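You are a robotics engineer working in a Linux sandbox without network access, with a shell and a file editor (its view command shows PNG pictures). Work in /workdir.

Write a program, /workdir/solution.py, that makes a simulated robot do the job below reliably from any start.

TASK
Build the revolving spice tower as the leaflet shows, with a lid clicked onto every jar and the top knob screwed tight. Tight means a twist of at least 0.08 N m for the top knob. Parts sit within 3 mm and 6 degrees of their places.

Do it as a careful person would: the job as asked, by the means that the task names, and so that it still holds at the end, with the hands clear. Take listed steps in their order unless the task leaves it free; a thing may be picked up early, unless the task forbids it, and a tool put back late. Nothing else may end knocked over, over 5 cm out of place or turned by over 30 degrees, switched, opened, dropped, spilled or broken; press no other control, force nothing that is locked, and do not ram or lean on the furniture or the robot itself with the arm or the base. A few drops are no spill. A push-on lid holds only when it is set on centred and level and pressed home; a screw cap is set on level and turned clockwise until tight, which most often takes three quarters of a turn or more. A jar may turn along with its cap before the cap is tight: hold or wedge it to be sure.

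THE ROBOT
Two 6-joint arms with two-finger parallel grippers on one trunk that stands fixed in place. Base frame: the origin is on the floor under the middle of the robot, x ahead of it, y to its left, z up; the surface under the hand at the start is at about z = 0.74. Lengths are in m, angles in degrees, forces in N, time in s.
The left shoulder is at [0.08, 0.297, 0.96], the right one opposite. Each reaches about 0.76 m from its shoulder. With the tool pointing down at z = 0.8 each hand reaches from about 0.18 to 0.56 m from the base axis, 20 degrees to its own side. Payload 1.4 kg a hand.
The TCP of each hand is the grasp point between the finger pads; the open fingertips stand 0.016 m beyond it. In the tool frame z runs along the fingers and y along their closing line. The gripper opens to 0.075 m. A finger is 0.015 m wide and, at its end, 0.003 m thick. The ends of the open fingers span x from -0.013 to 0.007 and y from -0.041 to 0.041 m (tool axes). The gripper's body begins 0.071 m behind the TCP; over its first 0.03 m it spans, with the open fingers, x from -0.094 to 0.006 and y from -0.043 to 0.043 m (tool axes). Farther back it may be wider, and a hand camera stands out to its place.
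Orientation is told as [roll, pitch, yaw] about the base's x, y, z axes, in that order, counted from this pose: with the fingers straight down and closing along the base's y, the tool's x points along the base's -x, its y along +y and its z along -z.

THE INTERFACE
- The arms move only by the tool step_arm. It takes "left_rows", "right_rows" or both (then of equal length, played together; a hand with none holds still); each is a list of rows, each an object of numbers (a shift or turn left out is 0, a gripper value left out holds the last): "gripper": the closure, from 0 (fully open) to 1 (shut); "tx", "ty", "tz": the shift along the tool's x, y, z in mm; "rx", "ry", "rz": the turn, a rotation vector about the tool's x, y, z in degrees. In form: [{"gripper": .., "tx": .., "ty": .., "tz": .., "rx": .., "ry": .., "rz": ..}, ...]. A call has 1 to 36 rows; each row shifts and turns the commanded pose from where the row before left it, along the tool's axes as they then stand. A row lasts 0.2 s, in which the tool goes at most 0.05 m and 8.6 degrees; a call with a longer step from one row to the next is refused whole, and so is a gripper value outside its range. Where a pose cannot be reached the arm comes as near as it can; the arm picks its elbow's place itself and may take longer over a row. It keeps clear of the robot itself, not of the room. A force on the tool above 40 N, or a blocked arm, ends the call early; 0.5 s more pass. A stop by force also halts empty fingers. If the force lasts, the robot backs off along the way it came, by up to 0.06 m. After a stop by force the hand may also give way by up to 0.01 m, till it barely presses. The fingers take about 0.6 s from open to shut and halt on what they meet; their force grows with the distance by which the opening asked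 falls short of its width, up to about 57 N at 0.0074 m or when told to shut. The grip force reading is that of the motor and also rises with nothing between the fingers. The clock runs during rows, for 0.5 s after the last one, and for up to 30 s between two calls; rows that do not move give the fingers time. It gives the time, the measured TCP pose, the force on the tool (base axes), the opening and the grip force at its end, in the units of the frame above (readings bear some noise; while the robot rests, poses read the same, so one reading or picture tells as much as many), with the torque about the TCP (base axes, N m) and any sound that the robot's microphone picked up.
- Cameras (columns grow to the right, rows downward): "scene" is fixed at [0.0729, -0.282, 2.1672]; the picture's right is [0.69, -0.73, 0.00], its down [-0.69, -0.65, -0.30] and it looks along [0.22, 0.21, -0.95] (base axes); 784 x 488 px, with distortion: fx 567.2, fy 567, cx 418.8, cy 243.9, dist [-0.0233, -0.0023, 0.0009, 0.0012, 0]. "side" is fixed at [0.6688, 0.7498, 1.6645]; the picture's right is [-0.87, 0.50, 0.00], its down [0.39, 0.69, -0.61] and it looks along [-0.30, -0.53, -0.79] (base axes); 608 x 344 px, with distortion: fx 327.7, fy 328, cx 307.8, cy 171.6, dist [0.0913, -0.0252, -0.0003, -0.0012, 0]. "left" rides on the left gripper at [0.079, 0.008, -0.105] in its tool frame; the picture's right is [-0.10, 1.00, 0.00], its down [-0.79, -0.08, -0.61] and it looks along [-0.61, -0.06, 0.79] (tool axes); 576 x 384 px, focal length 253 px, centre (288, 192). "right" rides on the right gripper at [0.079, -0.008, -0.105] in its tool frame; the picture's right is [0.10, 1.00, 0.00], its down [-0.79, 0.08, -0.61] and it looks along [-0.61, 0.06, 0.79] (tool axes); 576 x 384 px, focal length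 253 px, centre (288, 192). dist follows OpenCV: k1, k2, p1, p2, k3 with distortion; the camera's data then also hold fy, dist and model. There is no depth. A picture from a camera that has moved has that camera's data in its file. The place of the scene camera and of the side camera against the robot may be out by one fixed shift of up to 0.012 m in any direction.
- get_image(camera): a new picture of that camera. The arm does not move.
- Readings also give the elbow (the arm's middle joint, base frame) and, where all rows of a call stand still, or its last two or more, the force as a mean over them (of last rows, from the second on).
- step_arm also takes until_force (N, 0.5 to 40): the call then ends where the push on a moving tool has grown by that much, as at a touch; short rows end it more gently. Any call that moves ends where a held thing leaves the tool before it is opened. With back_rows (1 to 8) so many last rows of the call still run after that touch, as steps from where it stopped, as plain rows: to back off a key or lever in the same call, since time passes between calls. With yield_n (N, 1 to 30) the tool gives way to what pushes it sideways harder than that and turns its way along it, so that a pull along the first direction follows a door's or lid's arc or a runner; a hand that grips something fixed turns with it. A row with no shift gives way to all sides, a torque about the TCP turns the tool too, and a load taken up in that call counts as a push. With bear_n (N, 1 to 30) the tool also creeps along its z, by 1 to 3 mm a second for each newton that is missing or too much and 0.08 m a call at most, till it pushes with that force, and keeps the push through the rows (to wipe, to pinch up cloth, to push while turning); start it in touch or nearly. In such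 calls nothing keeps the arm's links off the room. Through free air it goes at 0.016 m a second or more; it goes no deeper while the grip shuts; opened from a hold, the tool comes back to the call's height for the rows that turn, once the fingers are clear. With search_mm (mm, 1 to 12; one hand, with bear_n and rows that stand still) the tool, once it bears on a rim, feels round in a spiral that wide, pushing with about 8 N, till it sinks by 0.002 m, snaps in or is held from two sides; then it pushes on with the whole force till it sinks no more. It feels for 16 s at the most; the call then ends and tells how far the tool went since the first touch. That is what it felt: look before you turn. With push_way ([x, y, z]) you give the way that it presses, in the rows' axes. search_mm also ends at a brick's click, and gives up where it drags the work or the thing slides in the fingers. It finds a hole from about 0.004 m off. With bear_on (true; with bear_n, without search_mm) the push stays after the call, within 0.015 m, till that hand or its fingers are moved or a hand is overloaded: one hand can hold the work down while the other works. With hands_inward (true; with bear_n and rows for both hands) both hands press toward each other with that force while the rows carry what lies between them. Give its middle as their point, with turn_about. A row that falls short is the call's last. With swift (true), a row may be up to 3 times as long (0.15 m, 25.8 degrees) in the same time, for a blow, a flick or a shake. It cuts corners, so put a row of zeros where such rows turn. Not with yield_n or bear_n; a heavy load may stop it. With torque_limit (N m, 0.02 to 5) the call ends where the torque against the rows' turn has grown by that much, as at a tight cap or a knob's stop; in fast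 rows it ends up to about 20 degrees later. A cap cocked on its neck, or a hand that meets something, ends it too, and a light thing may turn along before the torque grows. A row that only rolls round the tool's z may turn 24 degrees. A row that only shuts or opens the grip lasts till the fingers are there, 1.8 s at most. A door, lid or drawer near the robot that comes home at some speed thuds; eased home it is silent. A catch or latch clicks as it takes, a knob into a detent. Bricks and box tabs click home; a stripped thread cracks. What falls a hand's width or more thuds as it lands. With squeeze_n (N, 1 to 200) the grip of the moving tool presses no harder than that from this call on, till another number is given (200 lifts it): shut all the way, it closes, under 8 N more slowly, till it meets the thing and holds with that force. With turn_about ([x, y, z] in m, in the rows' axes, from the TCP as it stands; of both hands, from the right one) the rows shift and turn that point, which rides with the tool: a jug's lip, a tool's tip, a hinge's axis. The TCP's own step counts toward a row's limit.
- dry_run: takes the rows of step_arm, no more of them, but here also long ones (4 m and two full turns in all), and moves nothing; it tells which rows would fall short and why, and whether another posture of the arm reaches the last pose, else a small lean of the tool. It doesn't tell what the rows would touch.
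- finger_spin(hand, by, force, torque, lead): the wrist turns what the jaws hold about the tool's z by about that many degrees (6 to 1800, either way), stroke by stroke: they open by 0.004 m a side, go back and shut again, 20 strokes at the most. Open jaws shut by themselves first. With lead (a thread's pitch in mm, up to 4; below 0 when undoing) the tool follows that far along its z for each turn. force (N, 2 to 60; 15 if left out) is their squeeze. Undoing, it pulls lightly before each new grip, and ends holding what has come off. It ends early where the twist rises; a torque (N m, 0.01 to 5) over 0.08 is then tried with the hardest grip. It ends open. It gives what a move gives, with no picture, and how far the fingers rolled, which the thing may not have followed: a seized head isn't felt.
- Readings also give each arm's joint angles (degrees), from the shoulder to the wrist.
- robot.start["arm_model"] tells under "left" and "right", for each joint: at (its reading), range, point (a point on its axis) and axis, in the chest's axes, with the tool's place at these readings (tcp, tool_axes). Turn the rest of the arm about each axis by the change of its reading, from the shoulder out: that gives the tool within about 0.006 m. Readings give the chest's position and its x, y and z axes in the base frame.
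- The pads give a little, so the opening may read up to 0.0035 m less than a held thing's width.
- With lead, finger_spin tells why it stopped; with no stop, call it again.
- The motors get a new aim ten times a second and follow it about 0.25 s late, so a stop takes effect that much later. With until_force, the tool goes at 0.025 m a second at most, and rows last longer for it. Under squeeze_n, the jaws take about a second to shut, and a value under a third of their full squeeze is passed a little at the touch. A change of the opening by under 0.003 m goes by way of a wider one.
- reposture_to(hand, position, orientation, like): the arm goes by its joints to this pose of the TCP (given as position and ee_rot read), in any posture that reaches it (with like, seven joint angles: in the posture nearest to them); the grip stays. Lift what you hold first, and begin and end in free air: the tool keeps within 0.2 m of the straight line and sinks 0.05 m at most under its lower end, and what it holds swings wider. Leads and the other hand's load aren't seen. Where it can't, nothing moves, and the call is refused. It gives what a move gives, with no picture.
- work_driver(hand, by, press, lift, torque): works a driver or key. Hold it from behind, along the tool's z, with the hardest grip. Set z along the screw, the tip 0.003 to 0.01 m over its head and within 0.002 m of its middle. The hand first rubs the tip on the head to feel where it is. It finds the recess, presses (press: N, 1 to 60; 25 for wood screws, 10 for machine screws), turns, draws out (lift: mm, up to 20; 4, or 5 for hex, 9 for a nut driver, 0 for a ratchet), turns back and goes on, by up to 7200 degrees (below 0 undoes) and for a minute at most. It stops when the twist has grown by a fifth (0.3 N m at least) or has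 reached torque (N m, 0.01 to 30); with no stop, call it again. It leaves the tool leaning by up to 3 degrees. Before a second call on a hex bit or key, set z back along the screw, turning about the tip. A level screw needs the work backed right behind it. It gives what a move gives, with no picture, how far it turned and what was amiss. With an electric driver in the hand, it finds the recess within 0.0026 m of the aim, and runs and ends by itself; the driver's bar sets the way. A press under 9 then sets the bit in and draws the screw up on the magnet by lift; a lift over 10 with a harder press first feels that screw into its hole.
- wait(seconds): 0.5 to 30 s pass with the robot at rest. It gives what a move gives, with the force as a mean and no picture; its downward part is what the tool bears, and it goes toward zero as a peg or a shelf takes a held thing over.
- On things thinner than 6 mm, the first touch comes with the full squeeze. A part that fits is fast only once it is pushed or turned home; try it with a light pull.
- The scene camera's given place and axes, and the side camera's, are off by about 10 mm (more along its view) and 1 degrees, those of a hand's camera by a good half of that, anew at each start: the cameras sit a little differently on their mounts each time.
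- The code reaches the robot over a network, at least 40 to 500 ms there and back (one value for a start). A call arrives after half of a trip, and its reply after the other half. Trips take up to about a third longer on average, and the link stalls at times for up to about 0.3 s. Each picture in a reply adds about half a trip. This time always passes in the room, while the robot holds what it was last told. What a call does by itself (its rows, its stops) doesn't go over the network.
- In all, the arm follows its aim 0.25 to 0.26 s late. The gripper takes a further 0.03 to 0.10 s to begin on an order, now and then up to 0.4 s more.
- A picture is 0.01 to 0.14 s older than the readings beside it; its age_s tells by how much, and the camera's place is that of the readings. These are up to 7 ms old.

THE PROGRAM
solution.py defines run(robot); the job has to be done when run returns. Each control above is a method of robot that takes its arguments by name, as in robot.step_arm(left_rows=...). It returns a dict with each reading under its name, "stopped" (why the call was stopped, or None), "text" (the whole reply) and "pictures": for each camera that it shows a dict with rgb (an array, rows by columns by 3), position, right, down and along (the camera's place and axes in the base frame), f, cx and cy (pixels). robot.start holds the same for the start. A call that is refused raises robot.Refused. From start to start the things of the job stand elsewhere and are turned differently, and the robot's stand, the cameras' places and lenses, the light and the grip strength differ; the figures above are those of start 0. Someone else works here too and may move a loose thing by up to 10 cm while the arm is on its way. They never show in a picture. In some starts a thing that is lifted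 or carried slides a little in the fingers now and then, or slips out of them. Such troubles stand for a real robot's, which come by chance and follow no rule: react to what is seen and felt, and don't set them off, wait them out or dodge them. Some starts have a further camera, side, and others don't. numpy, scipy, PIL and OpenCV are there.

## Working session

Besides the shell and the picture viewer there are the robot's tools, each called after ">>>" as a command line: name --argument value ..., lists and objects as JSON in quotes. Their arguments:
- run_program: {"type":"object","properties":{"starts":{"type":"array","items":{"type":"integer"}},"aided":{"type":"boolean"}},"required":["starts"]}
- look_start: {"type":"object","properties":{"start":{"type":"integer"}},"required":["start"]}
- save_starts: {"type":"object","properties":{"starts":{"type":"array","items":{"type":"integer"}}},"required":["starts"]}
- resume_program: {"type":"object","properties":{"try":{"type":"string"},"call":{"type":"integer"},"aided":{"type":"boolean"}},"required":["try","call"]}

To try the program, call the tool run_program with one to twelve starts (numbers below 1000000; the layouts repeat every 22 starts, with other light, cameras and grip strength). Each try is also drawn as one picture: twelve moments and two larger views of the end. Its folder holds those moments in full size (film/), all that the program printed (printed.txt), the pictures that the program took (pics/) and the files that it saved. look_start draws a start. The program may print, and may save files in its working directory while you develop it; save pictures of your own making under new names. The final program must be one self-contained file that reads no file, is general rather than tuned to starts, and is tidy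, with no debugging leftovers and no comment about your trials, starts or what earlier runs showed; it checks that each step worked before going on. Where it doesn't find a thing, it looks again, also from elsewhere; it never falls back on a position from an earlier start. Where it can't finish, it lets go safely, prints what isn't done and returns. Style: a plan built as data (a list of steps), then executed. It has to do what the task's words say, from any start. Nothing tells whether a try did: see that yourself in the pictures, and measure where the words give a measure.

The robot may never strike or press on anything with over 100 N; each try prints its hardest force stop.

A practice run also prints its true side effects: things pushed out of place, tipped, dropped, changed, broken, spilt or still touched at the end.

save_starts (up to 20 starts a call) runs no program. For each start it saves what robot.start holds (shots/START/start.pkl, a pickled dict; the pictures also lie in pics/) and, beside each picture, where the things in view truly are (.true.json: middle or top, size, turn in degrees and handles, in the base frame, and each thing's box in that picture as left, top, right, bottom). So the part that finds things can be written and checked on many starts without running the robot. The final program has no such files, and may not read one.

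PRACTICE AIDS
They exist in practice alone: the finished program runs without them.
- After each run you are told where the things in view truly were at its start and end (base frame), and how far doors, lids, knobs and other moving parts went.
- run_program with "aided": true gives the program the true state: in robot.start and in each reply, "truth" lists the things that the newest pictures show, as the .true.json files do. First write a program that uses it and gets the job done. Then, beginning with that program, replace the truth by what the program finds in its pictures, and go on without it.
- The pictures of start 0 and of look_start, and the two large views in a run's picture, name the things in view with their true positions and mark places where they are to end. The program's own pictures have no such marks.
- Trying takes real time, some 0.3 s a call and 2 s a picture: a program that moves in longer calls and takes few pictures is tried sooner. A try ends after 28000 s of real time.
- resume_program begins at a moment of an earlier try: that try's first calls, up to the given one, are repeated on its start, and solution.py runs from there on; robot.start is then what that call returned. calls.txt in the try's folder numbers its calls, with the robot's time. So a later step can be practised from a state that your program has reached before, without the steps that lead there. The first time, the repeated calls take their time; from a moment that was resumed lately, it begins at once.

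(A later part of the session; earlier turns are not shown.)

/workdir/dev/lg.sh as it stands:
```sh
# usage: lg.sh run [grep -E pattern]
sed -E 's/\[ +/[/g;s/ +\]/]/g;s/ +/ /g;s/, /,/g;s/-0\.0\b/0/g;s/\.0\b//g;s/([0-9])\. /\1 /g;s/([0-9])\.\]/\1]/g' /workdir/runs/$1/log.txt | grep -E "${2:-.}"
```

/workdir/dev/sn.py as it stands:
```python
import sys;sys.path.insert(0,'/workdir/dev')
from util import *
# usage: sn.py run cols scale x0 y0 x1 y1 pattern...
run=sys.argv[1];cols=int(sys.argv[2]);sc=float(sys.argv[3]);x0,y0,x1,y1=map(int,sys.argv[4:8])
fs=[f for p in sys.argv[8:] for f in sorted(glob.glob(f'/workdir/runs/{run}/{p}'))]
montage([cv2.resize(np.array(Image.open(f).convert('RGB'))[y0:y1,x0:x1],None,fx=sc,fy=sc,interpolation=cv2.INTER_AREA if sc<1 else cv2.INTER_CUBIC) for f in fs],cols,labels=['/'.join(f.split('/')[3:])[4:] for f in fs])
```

>>> run_program --starts '[22,23,24,26,32,36]' --aided true

```text
start 22: the program ran to its end; ended at 1362 s after 618 calls; force stops 0; side effects: none; picture: runs/018_start22/film.png
truly, at the start (base frame, m): spice tower foot middle [0.49, 0.09, 0.838], turned -90.0 degrees; large carousel middle [0.521, 0.269, 0.764], turned -2.0 degrees; large spice jar middle [0.281, 0.16, 0.767], turned -78.0 degrees; large spice jar middle [0.367, 0.369, 0.776], turned -16.0 degrees; large spice jar middle [0.276, 0.244, 0.767], turned -97.0 degrees; large spice jar middle [0.555, 0.519, 0.767], turned 14.0 degrees; small carousel middle [0.528, -0.095, 0.78], turned -90.0 degrees; small spice jar middle [0.5, -0.197, 0.772], turned 18.0 degrees; small spice jar middle [0.418, -0.106, 0.772], turned 117.0 degrees; small spice jar middle [0.334, -0.088, 0.772], turned 115.0 degrees; small spice jar middle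 [0.712, -0.176, 0.763], turned 163.0 degrees; spacer tube middle [0.279, 0.082, 0.75], turned 89.0 degrees; large spice jar lid middle [0.366, 0.567, 0.746], turned -6.0 degrees; large spice jar lid middle [0.714, 0.42, 0.746], turned 68.0 degrees; large spice jar lid middle [0.28, 0.431, 0.746], turned -116.0 degrees; large spice jar lid middle [0.482, 0.387, 0.755], turned 102.0 degrees
truly, at the end (base frame, m): spice tower foot middle [0.49, 0.09, 0.838], turned -90.0 degrees; large carousel middle [0.49, 0.09, 0.782], turned 20.0 degrees; large spice jar middle [0.471, 0.048, 0.798], turned -71.0 degrees; large spice jar middle [0.51, 0.131, 0.798], turned -153.0 degrees; large spice jar middle [0.532, 0.071, 0.798], turned -10.0 degrees; large spice jar middle [0.449, 0.11, 0.798], turned -37.0 degrees; small carousel middle [0.49, 0.09, 0.883], turned 116.0 degrees; small spice jar middle [0.451, 0.103, 0.879], turned -7.0 degrees; small spice jar middle [0.505, 0.129, 0.879], turned -9.0 degrees; small spice jar middle [0.53, 0.075, 0.879], turned -29.0 degrees; small spice jar middle [0.477, 0.05, 0.879], turned -133.0 degrees; spacer tube middle [0.49, 0.089, 0.824], turned -23.0 degrees; large spice jar lid middle [0.532, 0.071, 0.825], turned 105.0 degrees; large spice jar lid middle [0.51, 0.131, 0.825], turned -58.0 degrees; large spice jar lid middle [0.449, 0.11, 0.825], turned -118.0 degrees; large spice jar lid middle [0.471, 0.048, 0.825], turned 163.0 degrees
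Stopped, since the yellow lid has slid in the fingers.
Not done: click the yellow lids on; screw the top knob tight.

start 23: the program ran to its end; ended at 1532 s after 769 calls; force stops 0; side effects: none; picture: runs/018_start23/film.png
truly, at the start (base frame, m): spice tower foot middle [0.49, 0.09, 0.838], turned -90.0 degrees; large carousel middle [0.523, 0.302, 0.764], turned 84.0 degrees; large spice jar middle [0.258, 0.217, 0.761], turned 96.0 degrees; large spice jar middle [0.327, 0.073, 0.776], turned 114.0 degrees; large spice jar middle [0.283, 0.491, 0.767], turned 131.0 degrees; large spice jar middle [0.287, 0.367, 0.767], turned -94.0 degrees; small carousel middle [0.528, -0.095, 0.78], turned -90.0 degrees; small spice jar middle [0.521, -0.199, 0.772], turned 57.0 degrees; small spice jar middle [0.309, -0.333, 0.763], turned 14.0 degrees; small spice jar middle [0.259, -0.145, 0.758], turned 88.0 degrees; small spice jar middle [0.292, -0.022, 0.763], turned -62.0 degrees; spacer tube middle [0.278, -0.21, 0.767], turned -85.0 degrees; large spice jar lid middle [0.458, 0.538, 0.746], turned 98.0 degrees; large spice jar lid middle [0.627, 0.466, 0.751], turned 59.0 degrees; large spice jar lid middle [0.71, 0.363, 0.746], turned 159.0 degrees; large spice jar lid middle [0.361, 0.526, 0.746], turned -67.0 degrees
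truly, at the end (base frame, m): spice tower foot middle [0.49, 0.09, 0.838], turned -90.0 degrees; large carousel middle [0.49, 0.09, 0.782], turned -160.0 degrees; large spice jar middle [0.471, 0.049, 0.798], turned 22.0 degrees; large spice jar middle [0.532, 0.071, 0.798], turned -40.0 degrees; large spice jar middle [0.51, 0.132, 0.798], turned -40.0 degrees; large spice jar middle [0.448, 0.11, 0.798], turned 171.0 degrees; small carousel middle [0.49, 0.09, 0.883], turned -71.0 degrees; small spice jar middle [0.472, 0.053, 0.879], turned 103.0 degrees; small spice jar middle [0.508, 0.129, 0.879], turned -46.0 degrees; small spice jar middle [0.528, 0.072, 0.879], turned 110.0 degrees; small spice jar middle [0.452, 0.109, 0.879], turned -46.0 degrees; spacer tube middle [0.49, 0.09, 0.824], turned -106.0 degrees; large spice jar lid middle [0.532, 0.071, 0.825], turned -138.0 degrees; large spice jar lid middle [0.51, 0.132, 0.825], turned -94.0 degrees; large spice jar lid middle [0.448, 0.11, 0.825], turned 149.0 degrees; large spice jar lid middle [0.471, 0.049, 0.825], turned -42.0 degrees
Stopped, since the yellow lid does not go into its place.
Not done: click the yellow lids on; screw the top knob tight.

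start 24: the program ran to its end; ended at 448 s after 253 calls; force stops 0; side effects: none; picture: runs/018_start24/film.png
truly, at the start (base frame, m): spice tower foot middle [0.569, 0.034, 0.838], turned -109.0 degrees; large carousel middle [0.578, 0.225, 0.764], turned -90.0 degrees; large spice jar middle [0.333, 0.079, 0.767], turned 122.0 degrees; large spice jar middle [0.424, 0.156, 0.776], turned 93.0 degrees; large spice jar middle [0.643, 0.47, 0.767], turned 83.0 degrees; large spice jar middle [0.794, 0.344, 0.767], turned 65.0 degrees; small carousel middle [0.556, -0.149, 0.78], turned 10.0 degrees; small spice jar middle [0.341, -0.386, 0.763], turned -82.0 degrees; small spice jar middle [0.549, -0.431, 0.763], turned -148.0 degrees; small spice jar middle [0.431, -0.425, 0.763], turned -92.0 degrees; small spice jar middle [0.734, -0.318, 0.763], turned -10.0 degrees; spacer tube middle [0.318, -0.118, 0.767], turned 178.0 degrees; large spice jar lid middle [0.413, 0.437, 0.752], turned 90.0 degrees; large spice jar lid middle [0.421, 0.226, 0.755], turned -176.0 degrees; large spice jar lid middle [0.331, 0.418, 0.746], turned 155.0 degrees; large spice jar lid middle [0.438, 0.348, 0.755], turned 18.0 degrees
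truly, at the end (base frame, m): spice tower foot middle [0.569, 0.034, 0.838], turned -109.0 degrees; large carousel middle [0.569, 0.034, 0.782], turned -70.0 degrees; large spice jar middle [0.588, 0.075, 0.798], turned 42.0 degrees; large spice jar middle [0.527, 0.052, 0.798], turned 76.0 degrees; large spice jar middle [0.611, 0.014, 0.798], turned -136.0 degrees; large spice jar middle [0.549, -0.008, 0.798], turned 126.0 degrees; small carousel middle [0.556, -0.149, 0.78], turned 10.0 degrees; small spice jar middle [0.341, -0.386, 0.763], turned -82.0 degrees; small spice jar middle [0.549, -0.431, 0.763], turned -148.0 degrees; small spice jar middle [0.431, -0.425, 0.763], turned -92.0 degrees; small spice jar middle [0.734, -0.318, 0.763], turned -10.0 degrees; spacer tube middle [0.318, -0.118, 0.767], turned 178.0 degrees; large spice jar lid middle [0.413, 0.437, 0.752], turned 90.0 degrees; large spice jar lid middle [0.539, 0.299, 0.755], turned -162.0 degrees; large spice jar lid middle [0.331, 0.418, 0.746], turned 155.0 degrees; large spice jar lid middle [0.549, -0.008, 0.825], turned 77.0 degrees
Stopped, since the red lid has slid in the fingers.
Not done: click the red lids on; slide the spacer tube onto the rod; slide the small carousel onto the rod; stand the small jars in it; click the yellow lids on; screw the top knob tight.

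start 26: the program ran to its end; ended at 1156 s after 644 calls; force stops 0; side effects: sp small lid2 is still touched; picture: runs/018_start26/film.png
truly, at the start (base frame, m): spice tower foot middle [0.56, -0.026, 0.838], turned 158.0 degrees; large carousel middle [0.578, 0.175, 0.764], turned -90.0 degrees; large spice jar middle [0.335, 0.022, 0.767], turned 37.0 degrees; large spice jar middle [0.323, 0.114, 0.767], turned 1.0 degrees; large spice jar middle [0.317, 0.23, 0.767], turned 40.0 degrees; large spice jar middle [0.419, 0.429, 0.767], turned -158.0 degrees; small carousel middle [0.578, -0.195, 0.78], turned -90.0 degrees; small spice jar middle [0.339, -0.156, 0.767], turned 109.0 degrees; small spice jar middle [0.328, -0.227, 0.763], turned 31.0 degrees; small spice jar middle [0.405, -0.488, 0.763], turned 38.0 degrees; small spice jar middle [0.546, -0.472, 0.763], turned -106.0 degrees; spacer tube middle [0.471, -0.21, 0.776], turned -1.0 degrees; large spice jar lid middle [0.435, 0.122, 0.755], turned 0.0 degrees; large spice jar lid middle [0.57, 0.424, 0.746], turned 2.0 degrees; large spice jar lid middle [0.432, 0.229, 0.755], turned -100.0 degrees; large spice jar lid middle [0.401, 0.31, 0.755], turned 157.0 degrees
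truly, at the end (base frame, m): spice tower foot middle [0.56, -0.026, 0.838], turned 158.0 degrees; large carousel middle [0.56, -0.026, 0.782], turned 7.0 degrees; large spice jar middle [0.532, -0.063, 0.798], turned 39.0 degrees; large spice jar middle [0.603, -0.05, 0.8], turned 98.0 degrees; large spice jar middle [0.588, 0.01, 0.798], turned -56.0 degrees; large spice jar middle [0.523, 0.002, 0.798], turned 156.0 degrees; small carousel middle [0.56, -0.026, 0.883], turned 91.0 degrees; small spice jar middle [0.531, -0.056, 0.879], turned 114.0 degrees; small spice jar middle [0.53, 0.003, 0.879], turned -43.0 degrees; small spice jar middle [0.589, 0.005, 0.879], turned -58.0 degrees; small spice jar middle [0.591, -0.054, 0.879], turned 59.0 degrees; spacer tube middle [0.56, -0.026, 0.824], turned -44.0 degrees; large spice jar lid middle [0.625, -0.039, 0.809], turned 132.0 degrees; large spice jar lid middle [0.588, 0.01, 0.825], turned -150.0 degrees; large spice jar lid middle [0.523, 0.002, 0.825], turned -129.0 degrees; large spice jar lid middle [0.532, -0.063, 0.825], turned -142.0 degrees
Stopped, since there is no place to put the yellow lid down.
Not done: click the yellow lids on; screw the top knob tight.

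start 32: the program ran to its end; ended at 554 s after 281 calls; force stops 0; side effects: none; picture: runs/018_start32/film.png
truly, at the start (base frame, m): spice tower foot middle [0.44, 0.14, 0.838], turned -90.0 degrees; large carousel middle [0.478, 0.325, 0.764], turned -90.0 degrees; large spice jar middle [0.305, 0.255, 0.776], turned -90.0 degrees; large spice jar middle [0.268, 0.328, 0.776], turned 163.0 degrees; large spice jar middle [0.297, 0.433, 0.776], turned 60.0 degrees; large spice jar middle [0.577, 0.448, 0.772], turned -167.0 degrees; small carousel middle [0.452, -0.07, 0.78], turned -140.0 degrees; small spice jar middle [0.235, 0.223, 0.763], turned 111.0 degrees; small spice jar middle [0.641, -0.258, 0.763], turned -90.0 degrees; small spice jar middle [0.316, -0.178, 0.772], turned -160.0 degrees; small spice jar middle [0.628, -0.087, 0.763], turned 164.0 degrees; spacer tube middle [0.326, 0.334, 0.776], turned -159.0 degrees; large spice jar lid middle [0.311, 0.171, 0.755], turned 83.0 degrees; large spice jar lid middle [0.277, 0.59, 0.746], turned 76.0 degrees; large spice jar lid middle [0.319, 0.509, 0.755], turned 81.0 degrees; large spice jar lid middle [0.481, 0.555, 0.746], turned -105.0 degrees
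truly, at the end (base frame, m): spice tower foot middle [0.44, 0.14, 0.838], turned -90.0 degrees; large carousel middle [0.44, 0.14, 0.782], turned 19.0 degrees; large spice jar middle [0.46, 0.181, 0.798], turned 82.0 degrees; large spice jar middle [0.399, 0.16, 0.798], turned 50.0 degrees; large spice jar middle [0.421, 0.098, 0.798], turned 63.0 degrees; large spice jar middle [0.484, 0.125, 0.803], turned -16.0 degrees; small carousel middle [0.372, -0.019, 0.78], turned -144.0 degrees; small spice jar middle [0.235, 0.223, 0.763], turned 111.0 degrees; small spice jar middle [0.641, -0.258, 0.763], turned -90.0 degrees; small spice jar middle [0.316, -0.178, 0.772], turned -160.0 degrees; small spice jar middle [0.628, -0.087, 0.763], turned 164.0 degrees; spacer tube middle [0.326, 0.334, 0.776], turned -159.0 degrees; large spice jar lid middle [0.487, 0.132, 0.828], turned -177.0 degrees; large spice jar lid middle [0.418, 0.578, 0.746], turned 69.0 degrees; large spice jar lid middle [0.319, 0.509, 0.755], turned 81.0 degrees; large spice jar lid middle [0.421, 0.098, 0.825], turned -72.0 degrees
Stopped, since the red lid has slid in the fingers.
Not done: click the red lids on; slide the spacer tube onto the rod; slide the small carousel onto the rod; stand the small jars in it; click the yellow lids on; screw the top knob tight.

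start 36: the program ran to its end; ended at 397 s after 175 calls; force stops 0; side effects: none; picture: runs/018_start36/film.png
truly, at the start (base frame, m): spice tower foot middle [0.59, -0.11, 0.838], turned -90.0 degrees; large carousel middle [0.628, 0.075, 0.764], turned -90.0 degrees; large spice jar middle [0.444, 0.175, 0.776], turned 70.0 degrees; large spice jar middle [0.385, 0.062, 0.771], turned 45.0 degrees; large spice jar middle [0.368, -0.131, 0.767], turned 109.0 degrees; large spice jar middle [0.758, 0.335, 0.767], turned -82.0 degrees; small carousel middle [0.641, -0.283, 0.78], turned -99.0 degrees; small spice jar middle [0.452, -0.3, 0.772], turned 46.0 degrees; small spice jar middle [0.375, -0.466, 0.763], turned 63.0 degrees; small spice jar middle [0.66, -0.559, 0.763], turned -90.0 degrees; small spice jar middle [0.729, -0.395, 0.767], turned 39.0 degrees; spacer tube middle [0.534, -0.293, 0.776], turned 105.0 degrees; large spice jar lid middle [0.485, 0.095, 0.755], turned 16.0 degrees; large spice jar lid middle [0.52, 0.365, 0.746], turned 43.0 degrees; large spice jar lid middle [0.769, 0.138, 0.746], turned 64.0 degrees; large spice jar lid middle [0.543, 0.21, 0.755], turned -105.0 degrees
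truly, at the end (base frame, m): spice tower foot middle [0.59, -0.11, 0.838], turned -90.0 degrees; large carousel middle [0.59, -0.11, 0.782], turned -55.0 degrees; large spice jar middle [0.635, -0.117, 0.798], turned -152.0 degrees; large spice jar middle [0.598, -0.065, 0.798], turned -91.0 degrees; large spice jar middle [0.583, -0.155, 0.798], turned 163.0 degrees; large spice jar middle [0.758, 0.335, 0.767], turned -82.0 degrees; small carousel middle [0.641, -0.283, 0.78], turned -99.0 degrees; small spice jar middle [0.452, -0.3, 0.772], turned 46.0 degrees; small spice jar middle [0.375, -0.466, 0.763], turned 63.0 degrees; small spice jar middle [0.66, -0.559, 0.763], turned -90.0 degrees; small spice jar middle [0.729, -0.395, 0.767], turned 38.0 degrees; spacer tube middle [0.534, -0.293, 0.776], turned 105.0 degrees; large spice jar lid middle [0.485, 0.095, 0.755], turned 16.0 degrees; large spice jar lid middle [0.52, 0.365, 0.746], turned 43.0 degrees; large spice jar lid middle [0.769, 0.138, 0.746], turned 64.0 degrees; large spice jar lid middle [0.543, 0.21, 0.755], turned -105.0 degrees
Stopped, since no arm can turn the carousel.
Not done: stand the large jars in it; click the red lids on; slide the spacer tube onto the rod; slide the small carousel onto the rod; stand the small jars in it; click the yellow lids on; screw the top knob tight.
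```

```bash
cd /workdir && for s in 22 23 24 26 32 36; do echo "#### $s"; bash dev/lg.sh 018_start$s "TROUBLE|===|FORGET|search|TEXT|Error" | cut -c1-200; done
```

```text
#### 22
85 === saved p01 call 41
162 === saved p02 call 65
200 === saved p03 call 83
239 TROUBLE the large jar has slid in the fingers ['__init__','look']
239 === saved p03_ call 99
259 === saved p04 call 110
342 === saved p05 call 145
399 === saved p06 call 172
448 === saved p07 call 195
505 === saved p08 call 221
545 TROUBLE the red lid has slid in the fingers ['__init__','look']
545 === saved p08_ call 237
566 TROUBLE the red lid has slid in the fingers ['set_on','attempts','look']
580 === saved p08_ call 256
613 === saved p09 call 275
670 === saved p10 call 302
709 TROUBLE the tower did not show where it was ['__init__','look']
709 === saved p10_ call 314
786 === saved p11 call 344
813 TROUBLE the tower did not show where it was ['__init__','look']
813 === saved p11_ call 356
854 === saved p12 call 371
942 TROUBLE the small jar does not go into its place ['insert','attempts']
942 === saved p12_ call 415
975 === saved p13 call 433
1020 === saved p14 call 453
1073 === saved p15 call 478
1171 === saved p16 call 524
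1210 === saved p17 call 545
1263 TROUBLE the yellow lid has slid in the fingers ['__init__','look']
1263 === saved p17_ call 564
1280 TROUBLE the yellow lid has slid in the fingers ['set_on','attempts','look']
1294 === saved p17_ call 582
1309 TROUBLE the yellow lid has slid in the fingers ['__init__','look']
1309 === saved p17_ call 591
1341 TROUBLE the yellow lid has slid in the fingers ['set_on','attempts','look']
#### 23
71 === saved p01 call 41
134 === saved p02 call 62
165 === saved p03 call 80
221 === saved p04 call 105
276 === saved p05 call 130
364 === saved p06 call 170
400 === saved p07 call 191
448 === saved p08 call 217
537 TROUBLE the red lid does not go into its place ['set_on','attempts']
537 === saved p08_ call 265
599 TROUBLE the red lid does not go into its place ['set_on','attempts']
610 === saved p08_ call 308
637 === saved p09 call 327
694 === saved p10 call 355
723 TROUBLE the tower did not show where it was ['__init__','look']
723 === saved p10_ call 367
781 === saved p11 call 391
832 === saved p12 call 417
904 TROUBLE the small jar does not go into its place ['insert','attempts']
904 === saved p12_ call 459
946 === saved p13 call 485
988 === saved p14 call 505
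1063 === saved p15 call 537
1202 === saved p16 call 599
1219 TROUBLE the yellow lid has slid in the fingers ['__init__','look']
1219 === saved p16_ call 608
1241 === saved p17 call 623
1295 === saved p18 call 648
1344 TROUBLE the yellow lid has slid in the fingers ['__init__','look']
1344 === saved p18_ call 666
1362 === saved p19 call 679
1425 TROUBLE the yellow lid has slid in the fingers ['__init__','look']
1425 === saved p19_ call 706
1428 TROUBLE the yellow lid has slid in the fingers ['__init__','look']
1440 === saved p19_ call 716
1454 TROUBLE the yellow lid has slid in the fingers ['__init__','look']
1454 === saved p19_ call 725
1506 TROUBLE the yellow lid does not go into its place ['set_on','attempts']
#### 24
69 === saved p01 call 41
141 === saved p02 call 66
168 === saved p03 call 84
212 === saved p04 call 110
259 === saved p05 call 135
318 === saved p06 call 167
333 TROUBLE the red lid has slid in the fingers ['__init__','look']
333 === saved p06_ call 176
335 TROUBLE the red lid has slid in the fingers ['__init__','look']
346 === saved p06_ call 186
374 === saved p07 call 206
403 TROUBLE the red lid has slid in the fingers ['__init__','look']
403 === saved p07_ call 222
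406 TROUBLE the red lid has slid in the fingers ['__init__','look']
416 === saved p07_ call 232
428 TROUBLE the red lid has slid in the fingers ['__init__','look']
428 === saved p07_ call 241
431 TROUBLE the red lid has slid in the fingers ['__init__','look']
#### 26
70 === saved p01 call 41
137 === saved p02 call 64
164 === saved p03 call 82
207 === saved p04 call 107
245 === saved p05 call 127
303 === saved p06 call 160
335 === saved p07 call 179
379 === saved p08 call 206
425 === saved p09 call 233
470 === saved p10 call 260
528 === saved p11 call 284
571 === saved p12 call 306
649 TROUBLE the small jar does not go into its place ['insert','attempts']
649 === saved p12_ call 352
707 TROUBLE the small jar does not go into its place ['insert','attempts']
719 === saved p12_ call 396
782 === saved p13 call 435
873 TROUBLE the small jar does not go into its place ['insert','attempts']
873 === saved p13_ call 488
902 === saved p14 call 507
932 TROUBLE the small jar has slid in the fingers ['__init__','look']
932 === saved p14_ call 523
945 TROUBLE the small jar cannot be built in as it is held ['__init__']
945 === saved p14_ call 531
972 === saved p15 call 549
1015 === saved p16 call 574
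1032 TROUBLE the yellow lid has slid in the fingers ['__init__','look']
1032 === saved p16_ call 583
1050 === saved p17 call 596
1106 === saved p18 call 625
1156 TROUBLE the yellow lid has slid in the fingers ['__init__','look']
1156 === saved p18_ call 644
1156 TROUBLE there is no place to put the yellow lid down ['__init__','put_aside']
1156 TROUBLE there is no place to put the yellow lid down ['put_aside']
1156 === saved p18_ call 644
1156 TROUBLE there is no place to put the yellow lid down ['__init__','put_aside']
#### 32
70 === saved p01 call 41
138 === saved p02 call 65
178 === saved p03 call 87
223 === saved p04 call 108
277 === saved p05 call 135
342 TROUBLE the large jar has slid in the fingers ['__init__','look']
342 === saved p05_ call 161
355 TROUBLE the large jar cannot be built in as it is held ['__init__']
355 === saved p05_ call 169
382 === saved p06 call 187
417 === saved p07 call 207
460 === saved p08 call 229
505 TROUBLE the red lid has slid in the fingers ['__init__','look']
505 === saved p08_ call 250
508 TROUBLE the red lid has slid in the fingers ['__init__','look']
520 === saved p08_ call 260
534 TROUBLE the red lid has slid in the fingers ['__init__','look']
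534 === saved p08_ call 269
538 TROUBLE the red lid has slid in the fingers ['__init__','look']
#### 36
80 === saved p01 call 41
205 === saved p02 call 87
237 === saved p03 call 105
288 === saved p04 call 130
337 === saved p05 call 155
384 TROUBLE no arm can turn the carousel ['fetch','revolve']
384 === saved p05_ call 172
384 TROUBLE no arm can turn the carousel ['fetch','revolve']
384 === saved p05_ call 172
384 TROUBLE no arm can turn the carousel ['fetch','revolve']
384 === saved p05_ call 172
384 TROUBLE no arm can turn the carousel ['fetch','revolve']
```

```bash
cd /workdir && bash dev/lg.sh 018_start22 | awk '/saved p10 /{f=1} f' | cut -c1-170 | head -150; ls runs/018_start22/*.jpg | wc -l
```

```text
670 === saved p10 call 302
670 plan spacer tube [0.25 0.08 0.75] [1 -0 0.02] 4.833 [('left',64,-25,65)]
686 hover spacer tube 0.801 [-2.9 0.4 -0.1]
689 descend [[0.6,2.2,0]]
690 grip 19.4 22
693 held 0.844 [-0.2 0.1 0]
700 held 0.765 [-0.1 -0.1 0]
700 rod 0.21 [-0.2 -1.5 -0.6 0]
709 tower 0.739 [0.2 0.7 -0.6 0.1]
709 tower 0.741 [-0.1 -0.1 -0 -0.2]
709 TROUBLE the tower did not show where it was ['__init__','look']
709 === saved p10_ call 314
718 held 0.801 [-0.1 -0 0]
718 rod 0.3 [0 -1.5 0.1 0]
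721 descend [[-0.2,1,-0.4]]
738 stud [-1 0.8 1.1] [-0.1 1.1 -4.6] [1.6 -0.5 -4.1] [1.1 -0 -4.2] [2.1 0.1 -3.9]
742 held 0.72 [-0.1 -0 0]
742 rod 0.245 [0 1.5 0.1 0]
745 descend [[0.3,1,-0.5]]
755 stud [-2.9 0.9 1.3] [-0.9 0.6 -5.3] [-1.1 0.2 -13.9]
779 slid 9 [6.6 -1.2 7.6]
786 rod 0.278 [0 -1.5 0.1 0]
786 placed spacer tube 0 [0 0 0]
786 === saved p11 call 344
786 plan small carousel [0.52 -0.09 0.75] [-0 0 1] 2.797 [('left',44,44,44)]
791 hover small carousel 0.762 [0 -0.1 0]
794 descend [[-1.2,1.6,-0.9]]
795 grip 22.7 24
798 held 0.657 [-0.3 0.3 0]
804 held 0.536 [-0.2 -0.6 -0.1]
804 rod 0 [0 -0 0.1 0]
813 tower 0.702 [-0.3 -0.1 -0 0.4]
813 tower 0.837 [-0.1 0 -0 -0.9]
813 TROUBLE the tower did not show where it was ['__init__','look']
813 === saved p11_ call 356
822 held 0.542 [0 0.3 -0.1]
822 rod 0.405 [0 -0 0.1 0]
825 descend [[0.4,0.8,0.3]]
842 stud [-0.1 0.4 2.4] [1 -0.7 -3.4] [0.4 -0.9 -4.1] [0.6 -0.3 -4.1] [-0.3 -0.9 -14.8]
849 slid 1 [1.5 -0.1 0.4]
854 tower 0.57 [0.8 -1.5 0.7 -3.7]
854 placed small carousel 0.701 [0.2 -0.1 -0.1]
854 === saved p12 call 371
854 plan small jar [0.33 -0.09 0.75] [-0 0 1] 2.609 [('left',12,12,12)]
860 hover small jar 0.798 [0.5 -0.5 0.1]
863 descend [[-1,0.3,-1.1]]
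865 grip 34.2 36
868 held 0.712 [0.8 1 -0]
873 held 0.71 [-0.1 0 -0]
873 tower 0.783 [-1.1 0.8 -0 -0.6]
878 descend [[-0.5,0,0.2]]
883 hook 0.24 [5.5 0 2.7] [-0.4 -0.3 1.1] -> [-0.5 0.6 -2.3]
887 held 0.556 [-0 0 0]
887 tower 0.845 [-0.1 0.6 0.1 -2]
892 descend [[-0.2,-0.4,-0.1]]
896 hook 0.24 [5.8 -0.4 2.3] [0.9 0.9 0.8] -> [0.6 1.1 -1.9]
900 held 0.571 [-0 0 -0]
900 tower 0.867 [0.2 -0.3 0 -1.1]
905 descend [[-0.3,-0.9,-0.2]]
912 hook 0.24 [3.7 -0.9 2.3] [0 0 1.3] [0.1 0.1 1.3] -> [-0.4 1.1 -1.8]
916 held 0.583 [-0.1 0 0]
916 tower 0.839 [0.3 -0.4 -0.1 -2]
920 descend [[0.1,-1.1,1.2]]
925 hook 0.25 [8.1 -1.1 3.7] [-0.3 -0.2 1.1] -> [-0.2 1 -2.2]
929 held 0.603 [-0 0 -0]
929 tower 0.741 [0.5 -0.1 -0.9 -3]
934 descend [[-0.7,-0.3,-0.1]]
938 hook 0.25 [5.3 -0.3 2.4] [0.8 0.8 0.1] -> [0.5 1.2 -1.8]
942 TROUBLE the small jar does not go into its place ['insert','attempts']
942 === saved p12_ call 415
945 held 0.678 [-0.1 0 -0]
945 tower 0.807 [-1 0.4 1.1 -1.1]
950 descend [[0,-0.8,-0.7]]
954 hook 0.24 [6 -0.8 1.8] [0.3 1 0.4] -> [0.1 1.5 -2.2]
959 held 0.645 [-0 0 0]
959 tower 0.846 [0.7 -0 0.1 -0.8]
964 descend [[0.5,-1,0.1]]
968 hook 0.24 [6.5 -1 2.6] [0 0.3 0.8] -> [-0.5 1 -2.7]
971 down [0.8 0 -0.3]
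975 tower 0.686 [-0.1 0.2 -0.3 -2.4]
975 placed small jar 0.728 [-0.3 0 0.4]
975 === saved p13 call 433
975 plan small jar [0.41 -0.1 0.75] [-0 0 1] 2.75 [('right',32,32,32)]
992 hover small jar 0.821 [3.2 0.6 0.5]
995 descend [[0.6,-0.6,0.4]]
997 grip 34.9 36
999 held 0.516 [0.7 0.3 -1.1]
1003 held 0.557 [-0.9 -0.2 2]
1003 tower 0.703 [2.2 0.3 1.1 0.2]
1008 descend [[1.1,0.4,1.4]]
1012 hook 0.65 [7.1 0.4 6.3] [-1.7 0.6 0.5] -> [-2.5 0.5 -4.5]
1015 down [-1.6 2.1 -0.4]
1020 tower 0.606 [-0.7 -0.9 -0.8 -2.6]
1020 placed small jar 0.69 [-0 -0.1 0.2]
1020 === saved p14 call 453
1020 plan small jar [0.5 -0.19 0.75] [-0 0 1] 3.751 [('right',32,32,32)]
1020 revolve right -85.101 0.748
1037 tower 0.476 [0 0.2 -0.4 -8.5]
1037 plan small jar [0.5 -0.19 0.75] [-0 0 1] 2.768 [('right',32,32,32)]
1044 hover small jar 0.799 [2.3 -0.4 0.4]
1048 descend [[-0.4,1.4,0.3]]
1049 grip 34.9 36
1052 held 0.311 [0.1 0.7 0.5]
1056 held 0.256 [0.4 -0.1 -1]
1056 tower 0.716 [1.1 1.1 1 -0.1]
1061 descend [[0.2,-0.2,1.2]]
1066 hook 0.61 [6.2 -0.2 5.9] [-2.2 -0.5 0.7] -> [-2.8 1.1 -2.7]
1068 down [-2.4 2.5 -0.4]
1073 tower 0.519 [-1.3 0.1 -0.5 -3]
1073 placed small jar 0.737 [0 -0.5 0.3]
1073 === saved p15 call 478
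1073 plan small jar [0.71 -0.17 0.74] [-0 -0 1] 4.01 [('right',52,52,52)]
1073 revolve right -77.549 0.705
1090 tower 0.414 [-0.5 -0.7 -0.6 -6.3]
1090 plan small jar [0.71 -0.17 0.74] [-0 -0 1] 3.024 [('right',52,52,52)]
1099 hover small jar 0.852 [2.1 -0.7 0.6]
1102 descend [[-0.8,1.9,-0.1]]
1104 grip 34.9 36
1106 held 0.748 [2.7 -0.5 -6.3]
1114 held 0.623 [-0.1 0 0]
1114 tower 0.366 [1.5 0.3 -0 0.3]
1119 descend [[0.3,0.6,0.4]]
1123 hook 0.96 [6.3 0.6 7.2] [0.9 -0.9 1.8] -> [0.5 0.9 -2.1]
1127 held 0.612 [-0.1 0.1 0]
1127 tower 0.504 [0.1 -1.7 1.2 -4]
1132 descend [[-0.4,-0.5,1]]
1137 hook 0.96 [5.6 -0.5 7.7] [-1.3 0.2 1.2] -> [-1.2 2.5 -0.9]
1141 held 0.607 [-0.1 0 0]
1141 tower 0.548 [0 0.8 -0.6 -0.6]
1146 descend [[0.5,-1,1]]
1151 hook 0.96 [4.5 -1 7.8] [-1.4 -0.4 2.3] -> [-1.6 1.2 -0.9]
1155 held 0.589 [-0.1 0.1 0]
1155 tower 0.669 [-0.1 0 0.6 -1.6]
1159 descend [[0.2,-0.7,-0.1]]
1164 hook 0.97 [8.2 -0.7 6.7] [1.5 0.1 0.7] -> [0.4 1.3 -2.5]
1167 down [2.9 3.1 1.7]
1171 tower 0.607 [-0 -2.3 -0.3 -3.5]
1171 placed small jar 0.542 [0.1 0 -0.2]
1171 === saved p16 call 524
1171 plan yellow lid [0.35 -0.02 0.75] [0 0 1] 2.934 [('right',48,48,48)]
1178 hover yellow lid 0.904 [2.3 -0.3 0.7]
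1181 descend [[-1.7,-0.2,-0.7]]
1182 grip 37.1 38
1184 held 0.814 [0.2 1.2 0.1]
1189 held 0.721 [-0 0 -0]
1189 tower 0.611 [-2.4 2.6 -1.4 0.3]
1197 descend [[0.6,-0.4,2.7],[0.2,0.6,0.8]]
1202 hook 0.45 [6.2 0.6 4.4] [-2.6 0.7 -0.2] -> [-1.1 0.4 -3.7]
1202 EXTRA {'heard': 'snap'}
1204 press 5 [-1.98 0.81 7.74] ['snap']
68
```

```bash
cd /workdir && bash dev/lg.sh 018_start24 | awk '/saved p05 /{f=1} f' | cut -c1-150 | grep -v "===" | head -70; ls runs/018_start24/*.jpg | xargs -n1 basename | tr '\n' ' '
```

```text
259 plan large jar [0.8 0.34 0.74] [-0 0 1] 7.827 [('left',64,64,64)]
259 revolve left 81.775 0.519
274 tower 0.512 [0.9 0 -0.6 6.6]
274 plan large jar [0.8 0.34 0.74] [-0 0 1] 6.86 [('left',64,64,64)]
283 hover large jar 0.779 [-0.8 -0.9 -0.3]
295 descend [[-2.1,-0.2,-3.9],[-1.7,0.1,-6.5],[2.2,1,4.9],[0.8,-0.1,-0.4]]
296 grip 38.5 40
298 held 0.66 [-3.1 -1 -0]
305 held 0.386 [-0.1 -0 0]
305 tower 0.618 [-0.2 -1.4 0.8 -0.8]
308 descend [[0.4,-2.7,1]]
312 hook 1.54 [6.4 -2.7 11.2] [-1.1 -0.6 -0.1] -> [-2.5 -1.5 -6.5]
314 down [-1.1 -0.3 0.5]
318 tower 0.573 [-0.3 1.2 0.3 3.7]
318 placed large jar 0.286 [-0 -1.5 -1.6]
318 plan red lid [0.44 0.35 0.75] [-0 -0 1] 2.808 [('left',40,40,40)]
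323 hover red lid 0.913 [-0.2 -0.1 -0.1]
325 descend [[0.9,-0.1,0.6]]
327 grip 44.4 46
328 held 0.741 [0.6 2.1 0]
333 held 0.738 [-3.4 -2.7 10.8]
333 TROUBLE the red lid has slid in the fingers ['__init__','look']
335 held 0.771 [3.9 2.4 -12.4]
335 TROUBLE the red lid has slid in the fingers ['__init__','look']
339 held 0.68 [0.3 1.2 0.1]
341 descend [[-1.1,-2.3,-0.9]]
346 hover red lid 0.913 [-1.7 -0.3 -0.4]
346 plan red lid [0.54 0.3 0.75] [-0 -0 1] 2.808 [('left',40,40,40)]
349 hover red lid 0.913 [0.1 -0.9 0]
351 descend [[-1.4,0.8,0.2]]
352 grip 44.4 46
354 held 0.786 [0.3 1.3 0]
358 held 0.68 [0 0.2 0]
358 tower 0.661 [-0.1 -0.3 -0.8 0.4]
362 descend [[0.3,0.2,0.7]]
366 hook 0.3 [6.3 0.2 3.4] [-3.4 0.9 0.5] -> [-1.8 0.7 -4.7]
368 press 5 [-2.08 -0.93 8.96] []
368 EXTRA {'heard': 'snap'}
369 press 10 [1.34 -0.97 7.18] ['snap']
374 tower 0.513 [1.5 0.3 -0.3 -0.2]
374 placed red lid 0.909 [0.4 0 -0.3]
374 plan red lid [0.42 0.23 0.75] [-0 0 1] 3.854 [('left',40,40,41)]
374 revolve left 79.21 0.501
388 tower 0.528 [-0.4 0.7 -0.4 3.7]
388 plan red lid [0.42 0.23 0.75] [-0 0 1] 2.844 [('left',40,40,40)]
394 hover red lid 0.913 [-0.3 -0.6 -0.1]
396 descend [[0.7,-0.5,0.5]]
398 grip 44.8 46
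400 held 0.87 [0.6 2.1 -0]
403 held 0.639 [-5 -3.8 15]
403 TROUBLE the red lid has slid in the fingers ['__init__','look']
406 held 0.791 [5.3 4.6 -15.1]
406 TROUBLE the red lid has slid in the fingers ['__init__','look']
409 held 0.74 [-0 0.1 0]
412 descend [[0.5,-0.7,0.1]]
416 hover red lid 0.913 [-1.8 -1.8 -0.5]
416 plan red lid [0.54 0.3 0.75] [-0 0 1] 2.842 [('left',40,40,40)]
419 hover red lid 0.913 [-0.1 0.9 -0]
421 descend [[0.5,0.3,0.5]]
423 grip 44.8 46
425 held 0.763 [0.5 2 0]
428 held 0.612 [-4.9 -3.8 14.7]
428 TROUBLE the red lid has slid in the fingers ['__init__','look']
431 held 0.807 [5.4 3.8 -16.2]
431 TROUBLE the red lid has slid in the fingers ['__init__','look']
434 held 0.717 [-0.1 -0.1 0]
437 descend [[-1.4,-0.7,-0.4]]
442 hover red lid 0.913 [-2 -0.2 -0.5]
448 END
s0105_above_large_carousel.jpg s0141_placed_large_carousel.jpg s0155_above_large_jar.jpg s0155_slid.jpg s0168_placed_large_jar.jpg s0197_above_large_jar.jpg s0212_placed_large_jar.jpg s0246_above_large_jar.jpg s0246_slid.jpg s0259_placed_large_jar.jpg s0295_far.jpg s0298_slid.jpg s0305_above_large_jar.jpg s0305_slid.jpg s0318_placed_large_jar.jpg s0333_slid.jpg s0335_slid.jpg s0358_above_red_lid.jpg s0374_placed_red_lid.jpg s0403_slid.jpg s0406_slid.jpg s0428_slid.jpg s0431_slid.jpg 
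```

```bash
cd /workdir && python dev/sn.py 018_start24 3 1.3 400 200 800 560 s0333_slid.jpg s0335_slid.jpg s0358_above_red_lid.jpg s0403_slid.jpg s0406_slid.jpg s0305_slid.jpg
```

```text
(no output)
```

View /workdir/dev/v.png

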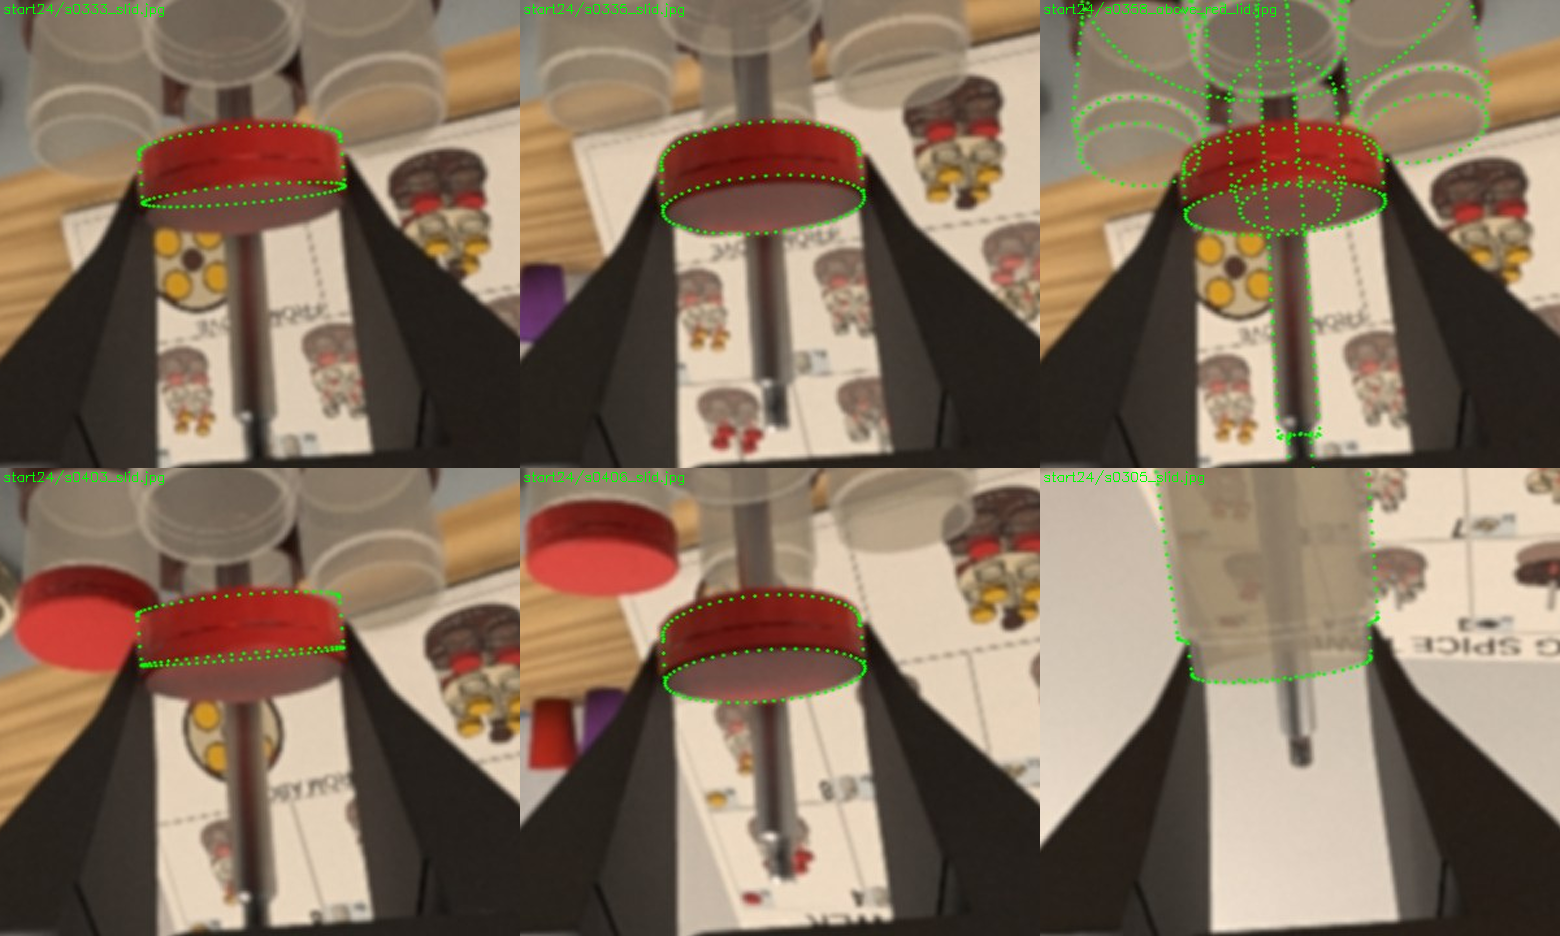

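```bash
cd /workdir && cat src/vision.py
```

```text
# ---------------------------------------------------------------- pictures

GLINT, CREASE, RIM, PALE_RIM = range(4)
WOOD = np.array([170, 130, 82], np.float32)
EITHER_WAY = np.array([[0.33, 1.0], [0.34, 0.0], [0.33, -1.0]], np.float32)


def sample(image, uv):
    """Bilinear samples of an image at an array of pixel places."""
    count = np.size(uv) // 2
    places = np.zeros(((count // 256 + 1) * 256, 2), np.float32)
    places[:count] = np.reshape(uv, (-1, 2))
    out = cv2.remap(image, places.clip(-1e4, 1e4).reshape(-1, 256, 2), None, cv2.INTER_LINEAR,
                    borderMode=cv2.BORDER_REPLICATE)
    return out.reshape((-1,) + image.shape[2:])[:count].reshape(np.shape(uv)[:-1] + image.shape[2:])


def ramp(value, low, high):
    return np.clip((value - low) / (high - low), 0, 1)


def wood_gains(images):
    """The gains that give the table's wood its usual colour in a camera's images."""
    pixels = np.vstack([image[::4, ::4].reshape(-1, 3) for image in images])
    red, green, blue = pixels.T
    wood = (red > 1.5 * blue) & (green > 1.15 * blue) & (red > green) & (red > 60)
    return WOOD / np.median(pixels[wood], 0) if wood.sum() > 200 else np.ones(3, np.float32)


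def warmth(image):
    return (image[..., 0] - image[..., 2]) / (image[..., 0] + image[..., 2] + 8)


def colour_share(image, colour):
    """From 0 to 1, how surely each pixel is red, brown or yellow; glare changes little in it."""
    red, green, blue = np.moveaxis(image, -1, 0)
    if colour == "yellow":
        return ramp(green - 1.3 * blue, 34, 52) * (red > green)
    redness = red - 1.8 * green + 0.8 * blue
    vivid = np.maximum(ramp(redness, 52, 78), ramp(redness / (green + 15), 0.9, 1.3))
    return vivid if colour == "red" else ramp(redness / np.minimum(green + 20, 100), 0.08, 0.16) * (1 - vivid)


class View:
    """A picture with the best known pose T of its camera."""

    def __init__(self, camera, picture, gains=1):
        self.camera = camera
        self.image = cv2.GaussianBlur(np.asarray(picture["rgb"], np.float32), (0, 0), 0.6) * gains
        axes = np.array([picture["right"], picture["down"], picture["along"]], float).T
        self.T = self.given = pose(rot(rotvec(axes)), picture["position"])
        self.f = np.array([picture["f"], picture.get("fy", picture["f"])], float)
        self.centre = np.array([picture["cx"], picture["cy"]]) - 0.5
        self.dist = np.asarray(picture["dist"], float) if picture.get("dist") is not None else None
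        self.free = np.zeros(self.image.shape[:2], np.float32)
        self.free[3:-3, 3:-3] = 1
        self.patches = None

    @property
    def eye(self):
        return self.T[:3, 3]

    def distort(self, xy):
        if self.dist is None:
            return xy
        k1, k2, p1, p2, k3 = self.dist
        x, y = xy[..., 0], xy[..., 1]
        r2 = np.minimum(x * x + y * y, 2.0)
        scale = 1 + r2 * (k1 + r2 * (k2 + r2 * k3))
        return np.stack([x * scale + 2 * p1 * x * y + p2 * (r2 + 2 * x * x),
                         y * scale + 2 * p2 * x * y + p1 * (r2 + 2 * y * y)], -1)

    def project(self, points):
        p = (np.asarray(points) - self.eye) @ self.T[:3, :3]
        return self.distort(p[..., :2] / np.maximum(p[..., 2:], 1e-3)) * self.f + self.centre

    def rays(self, uv):
        seen = (np.asarray(uv, float) - self.centre) / self.f
        xy = seen
        for _ in range(5):
            xy = xy + seen - self.distort(xy)
        return unit(np.concatenate([xy, np.ones_like(xy[..., :1])], -1) @ self.T[:3, :3].T)

    def on_plane(self, uv, z):
        ray = self.rays(uv)
        return self.eye + ray * (z - self.eye[2]) / np.minimum(ray[..., 2:], -1e-3)

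    def shows(self, uv):
        return sample(self.free, uv) > 0.99

    def cover(self, corners):
        """Marks what lies behind the hull of these points as not shown."""
        hull = cv2.convexHull(self.project(corners).clip(-1e4, 1e4).round().astype(np.int32))
        cv2.fillConvexPoly(self.free, hull, 0)
        cv2.polylines(self.free, [hull], True, 0, 5)

    def normals(self, points, tangents):
        """Pixel places of edge points, and the normals to the left of their tangents."""
        uv = self.project(points)
        along = unit(self.project(points + 1e-5 * tangents) - uv)
        return uv, np.stack([along[..., 1], -along[..., 0]], -1)

    def slopes(self, points, normals):
        """How many pixels an edge moves along its normal for a metre along each base axis."""
        uv = self.project(points)
        return np.stack([((self.project(points + 1e-6 * e) - uv) * normals).sum(-1) for e in np.eye(3)], -1) * 1e6


def hidden(shape, T, points, eye, pad=-0.0003):
    """Which of the points the part hides from the eye."""
    back = inverse(T)
    p = apply(back, points)[:, None, :]
    d = apply(back, eye) - p
    x, y, outer, inner, bottom, top = shape.tubes.T
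    rise = np.where(np.abs(d[..., 2]) < 1e-9, 1e-9, d[..., 2])
    ta, tb = (bottom - pad - p[..., 2]) / rise, (top + pad - p[..., 2]) / rise
    t0, t1 = np.maximum(np.minimum(ta, tb), 0), np.minimum(np.maximum(ta, tb), 1)
    px, py, dx, dy = p[..., 0] - x, p[..., 1] - y, d[..., 0], d[..., 1]
    nearest = np.clip(-(px * dx + py * dy) / (dx * dx + dy * dy + 1e-12), t0, t1)
    r0, r1, least = (np.hypot(px + t * dx, py + t * dy) for t in (t0, t1, nearest))
    return ((t0 < t1) & (least < outer + pad) & (np.maximum(r0, r1) > inner - pad)).any(1)


def outline(shape, T, view, spacing=3.0):
    """The part's visible edges: points and tangents in its own frame, and the kind of each.

    On the silhouette (RIM, or PALE_RIM where the part has no telling colour) View.normals point outward.
    """
    eye = apply(inverse(T), view.eye)
    step = spacing * np.linalg.norm(eye - UP * shape.height / 2) / view.f[0]
    points, tangents, tags = [], [], []

    def circle(x, y, radius, z, tag):
        a = np.linspace(0, 2 * np.pi, int(np.clip(2 * np.pi * radius / step, 12, 120)), endpoint=False)
        points.append(np.stack([x + radius * np.cos(a), y + radius * np.sin(a), z + 0 * a], 1))
        tangents.append(np.stack([-np.sin(a), np.cos(a), 0 * a], 1))
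        tags.append(np.full(len(a), tag))

    glinting = len(shape.glints) > 0 and T[2, 2] > 0.8 and unit(eye - UP * shape.height)[2] > 0.3
    for k, (x, y, outer, inner, bottom, top) in enumerate(shape.tubes):
        for j, (radius, z) in enumerate(((outer, top), (outer, bottom), (inner, top), (inner, bottom))):
            if radius > 0 and not (glinting and z > 0.01):
                circle(x, y, radius, z, 10 * k + j)
        away = math.hypot(eye[0] - x, eye[1] - y)
        if away > outer:
            count = int((top - bottom) * away / math.hypot(away, eye[2] - top) / step)
            z = bottom + (top - bottom) * (np.arange(count) + 0.5) / max(count, 1)
            for side in (-1, 1):
                a = math.atan2(eye[1] - y, eye[0] - x) + side * math.acos(outer / away)
                points.append(np.stack([x + outer * math.cos(a) + 0 * z, y + outer * math.sin(a) + 0 * z, z], 1))
                tangents.append(np.tile(UP, (count, 1)))
                tags.append(np.full(count, 10 * k + 4))
    for k, (radius, z) in enumerate(shape.glints if glinting else ()):
        circle(0, 0, radius, z, -1 - k)
    points, tangents, tags = np.vstack(points), np.vstack(tangents), np.concatenate(tags)
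    keep = ~hidden(shape, np.eye(4), points + np.outer(tags < 0, UP * MM), eye)
    points, tangents, tags = points[keep], tangents[keep], tags[keep]
    aside = unit(np.cross(tangents, points - eye)) * step / spacing
    left, right = (hidden(shape, np.eye(4), eye + 3 * (points + s * aside - eye), eye, 0) for s in (1, -1))
    tangents[left & ~right] *= -1
    kinds = np.select([tags < 0, left == right, points[:, 2] < shape.painted], [GLINT, CREASE, RIM], PALE_RIM)
    keep = (kinds != CREASE) | (len(shape.glints) == 0)
    return points[keep], tangents[keep], kinds[keep]


def edge_contrast(view, uv, normals, kinds, tint):
    """How plainly the picture shows each edge at these pixel places, in grey levels."""
    contrast = np.zeros(uv.shape[:-1], np.float32)
    glint = kinds == GLINT
    at, across = uv[..., ~glint, :], normals[~glint]
    drop = sample(view.image, at - across) - sample(view.image, at + across)
    either = drop @ EITHER_WAY
    contrast[..., ~glint] = np.where(kinds[~glint] == RIM, drop @ tint, np.hypot(either[..., 0], either[..., 1]))
    if glint.any():
        at, across = uv[..., glint, :], 2.2 * normals[glint]
        inner, middle, outer = (sample(view.image, at + k * across) @ tint for k in (-1, 0, 1))
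        contrast[..., glint] = 1.5 * (middle - (inner + outer) / 2 - 0.3 * np.abs(inner - outer))
    return contrast


def find_edges(view, uv, normals, kinds, tint, reach):
    """The offset along each normal to the likeliest edge, and that edge's contrast."""
    offsets = np.arange(-reach, reach + 0.01, 0.5)
    contrast = edge_contrast(view, uv + offsets[:, None, None] * normals, normals, kinds, tint).T
    middle = contrast[:, 1:-1]
    peaks = (middle >= contrast[:, :-2]) & (middle > contrast[:, 2:])
    liking = np.sqrt(np.maximum(middle, 0)) * peaks * np.exp(-(offsets[1:-1] / reach) ** 2)
    rows, best = np.arange(len(uv)), liking.argmax(1) + 1
    a, b, c = (contrast[rows, best + k] for k in (-1, 0, 1))
    offset = offsets[best] + 0.25 * np.clip((a - c) / np.minimum(a - 2 * b + c, -1e-6), -1, 1)
    return offset, np.where(liking.max(1) > 0, b, 0)
```

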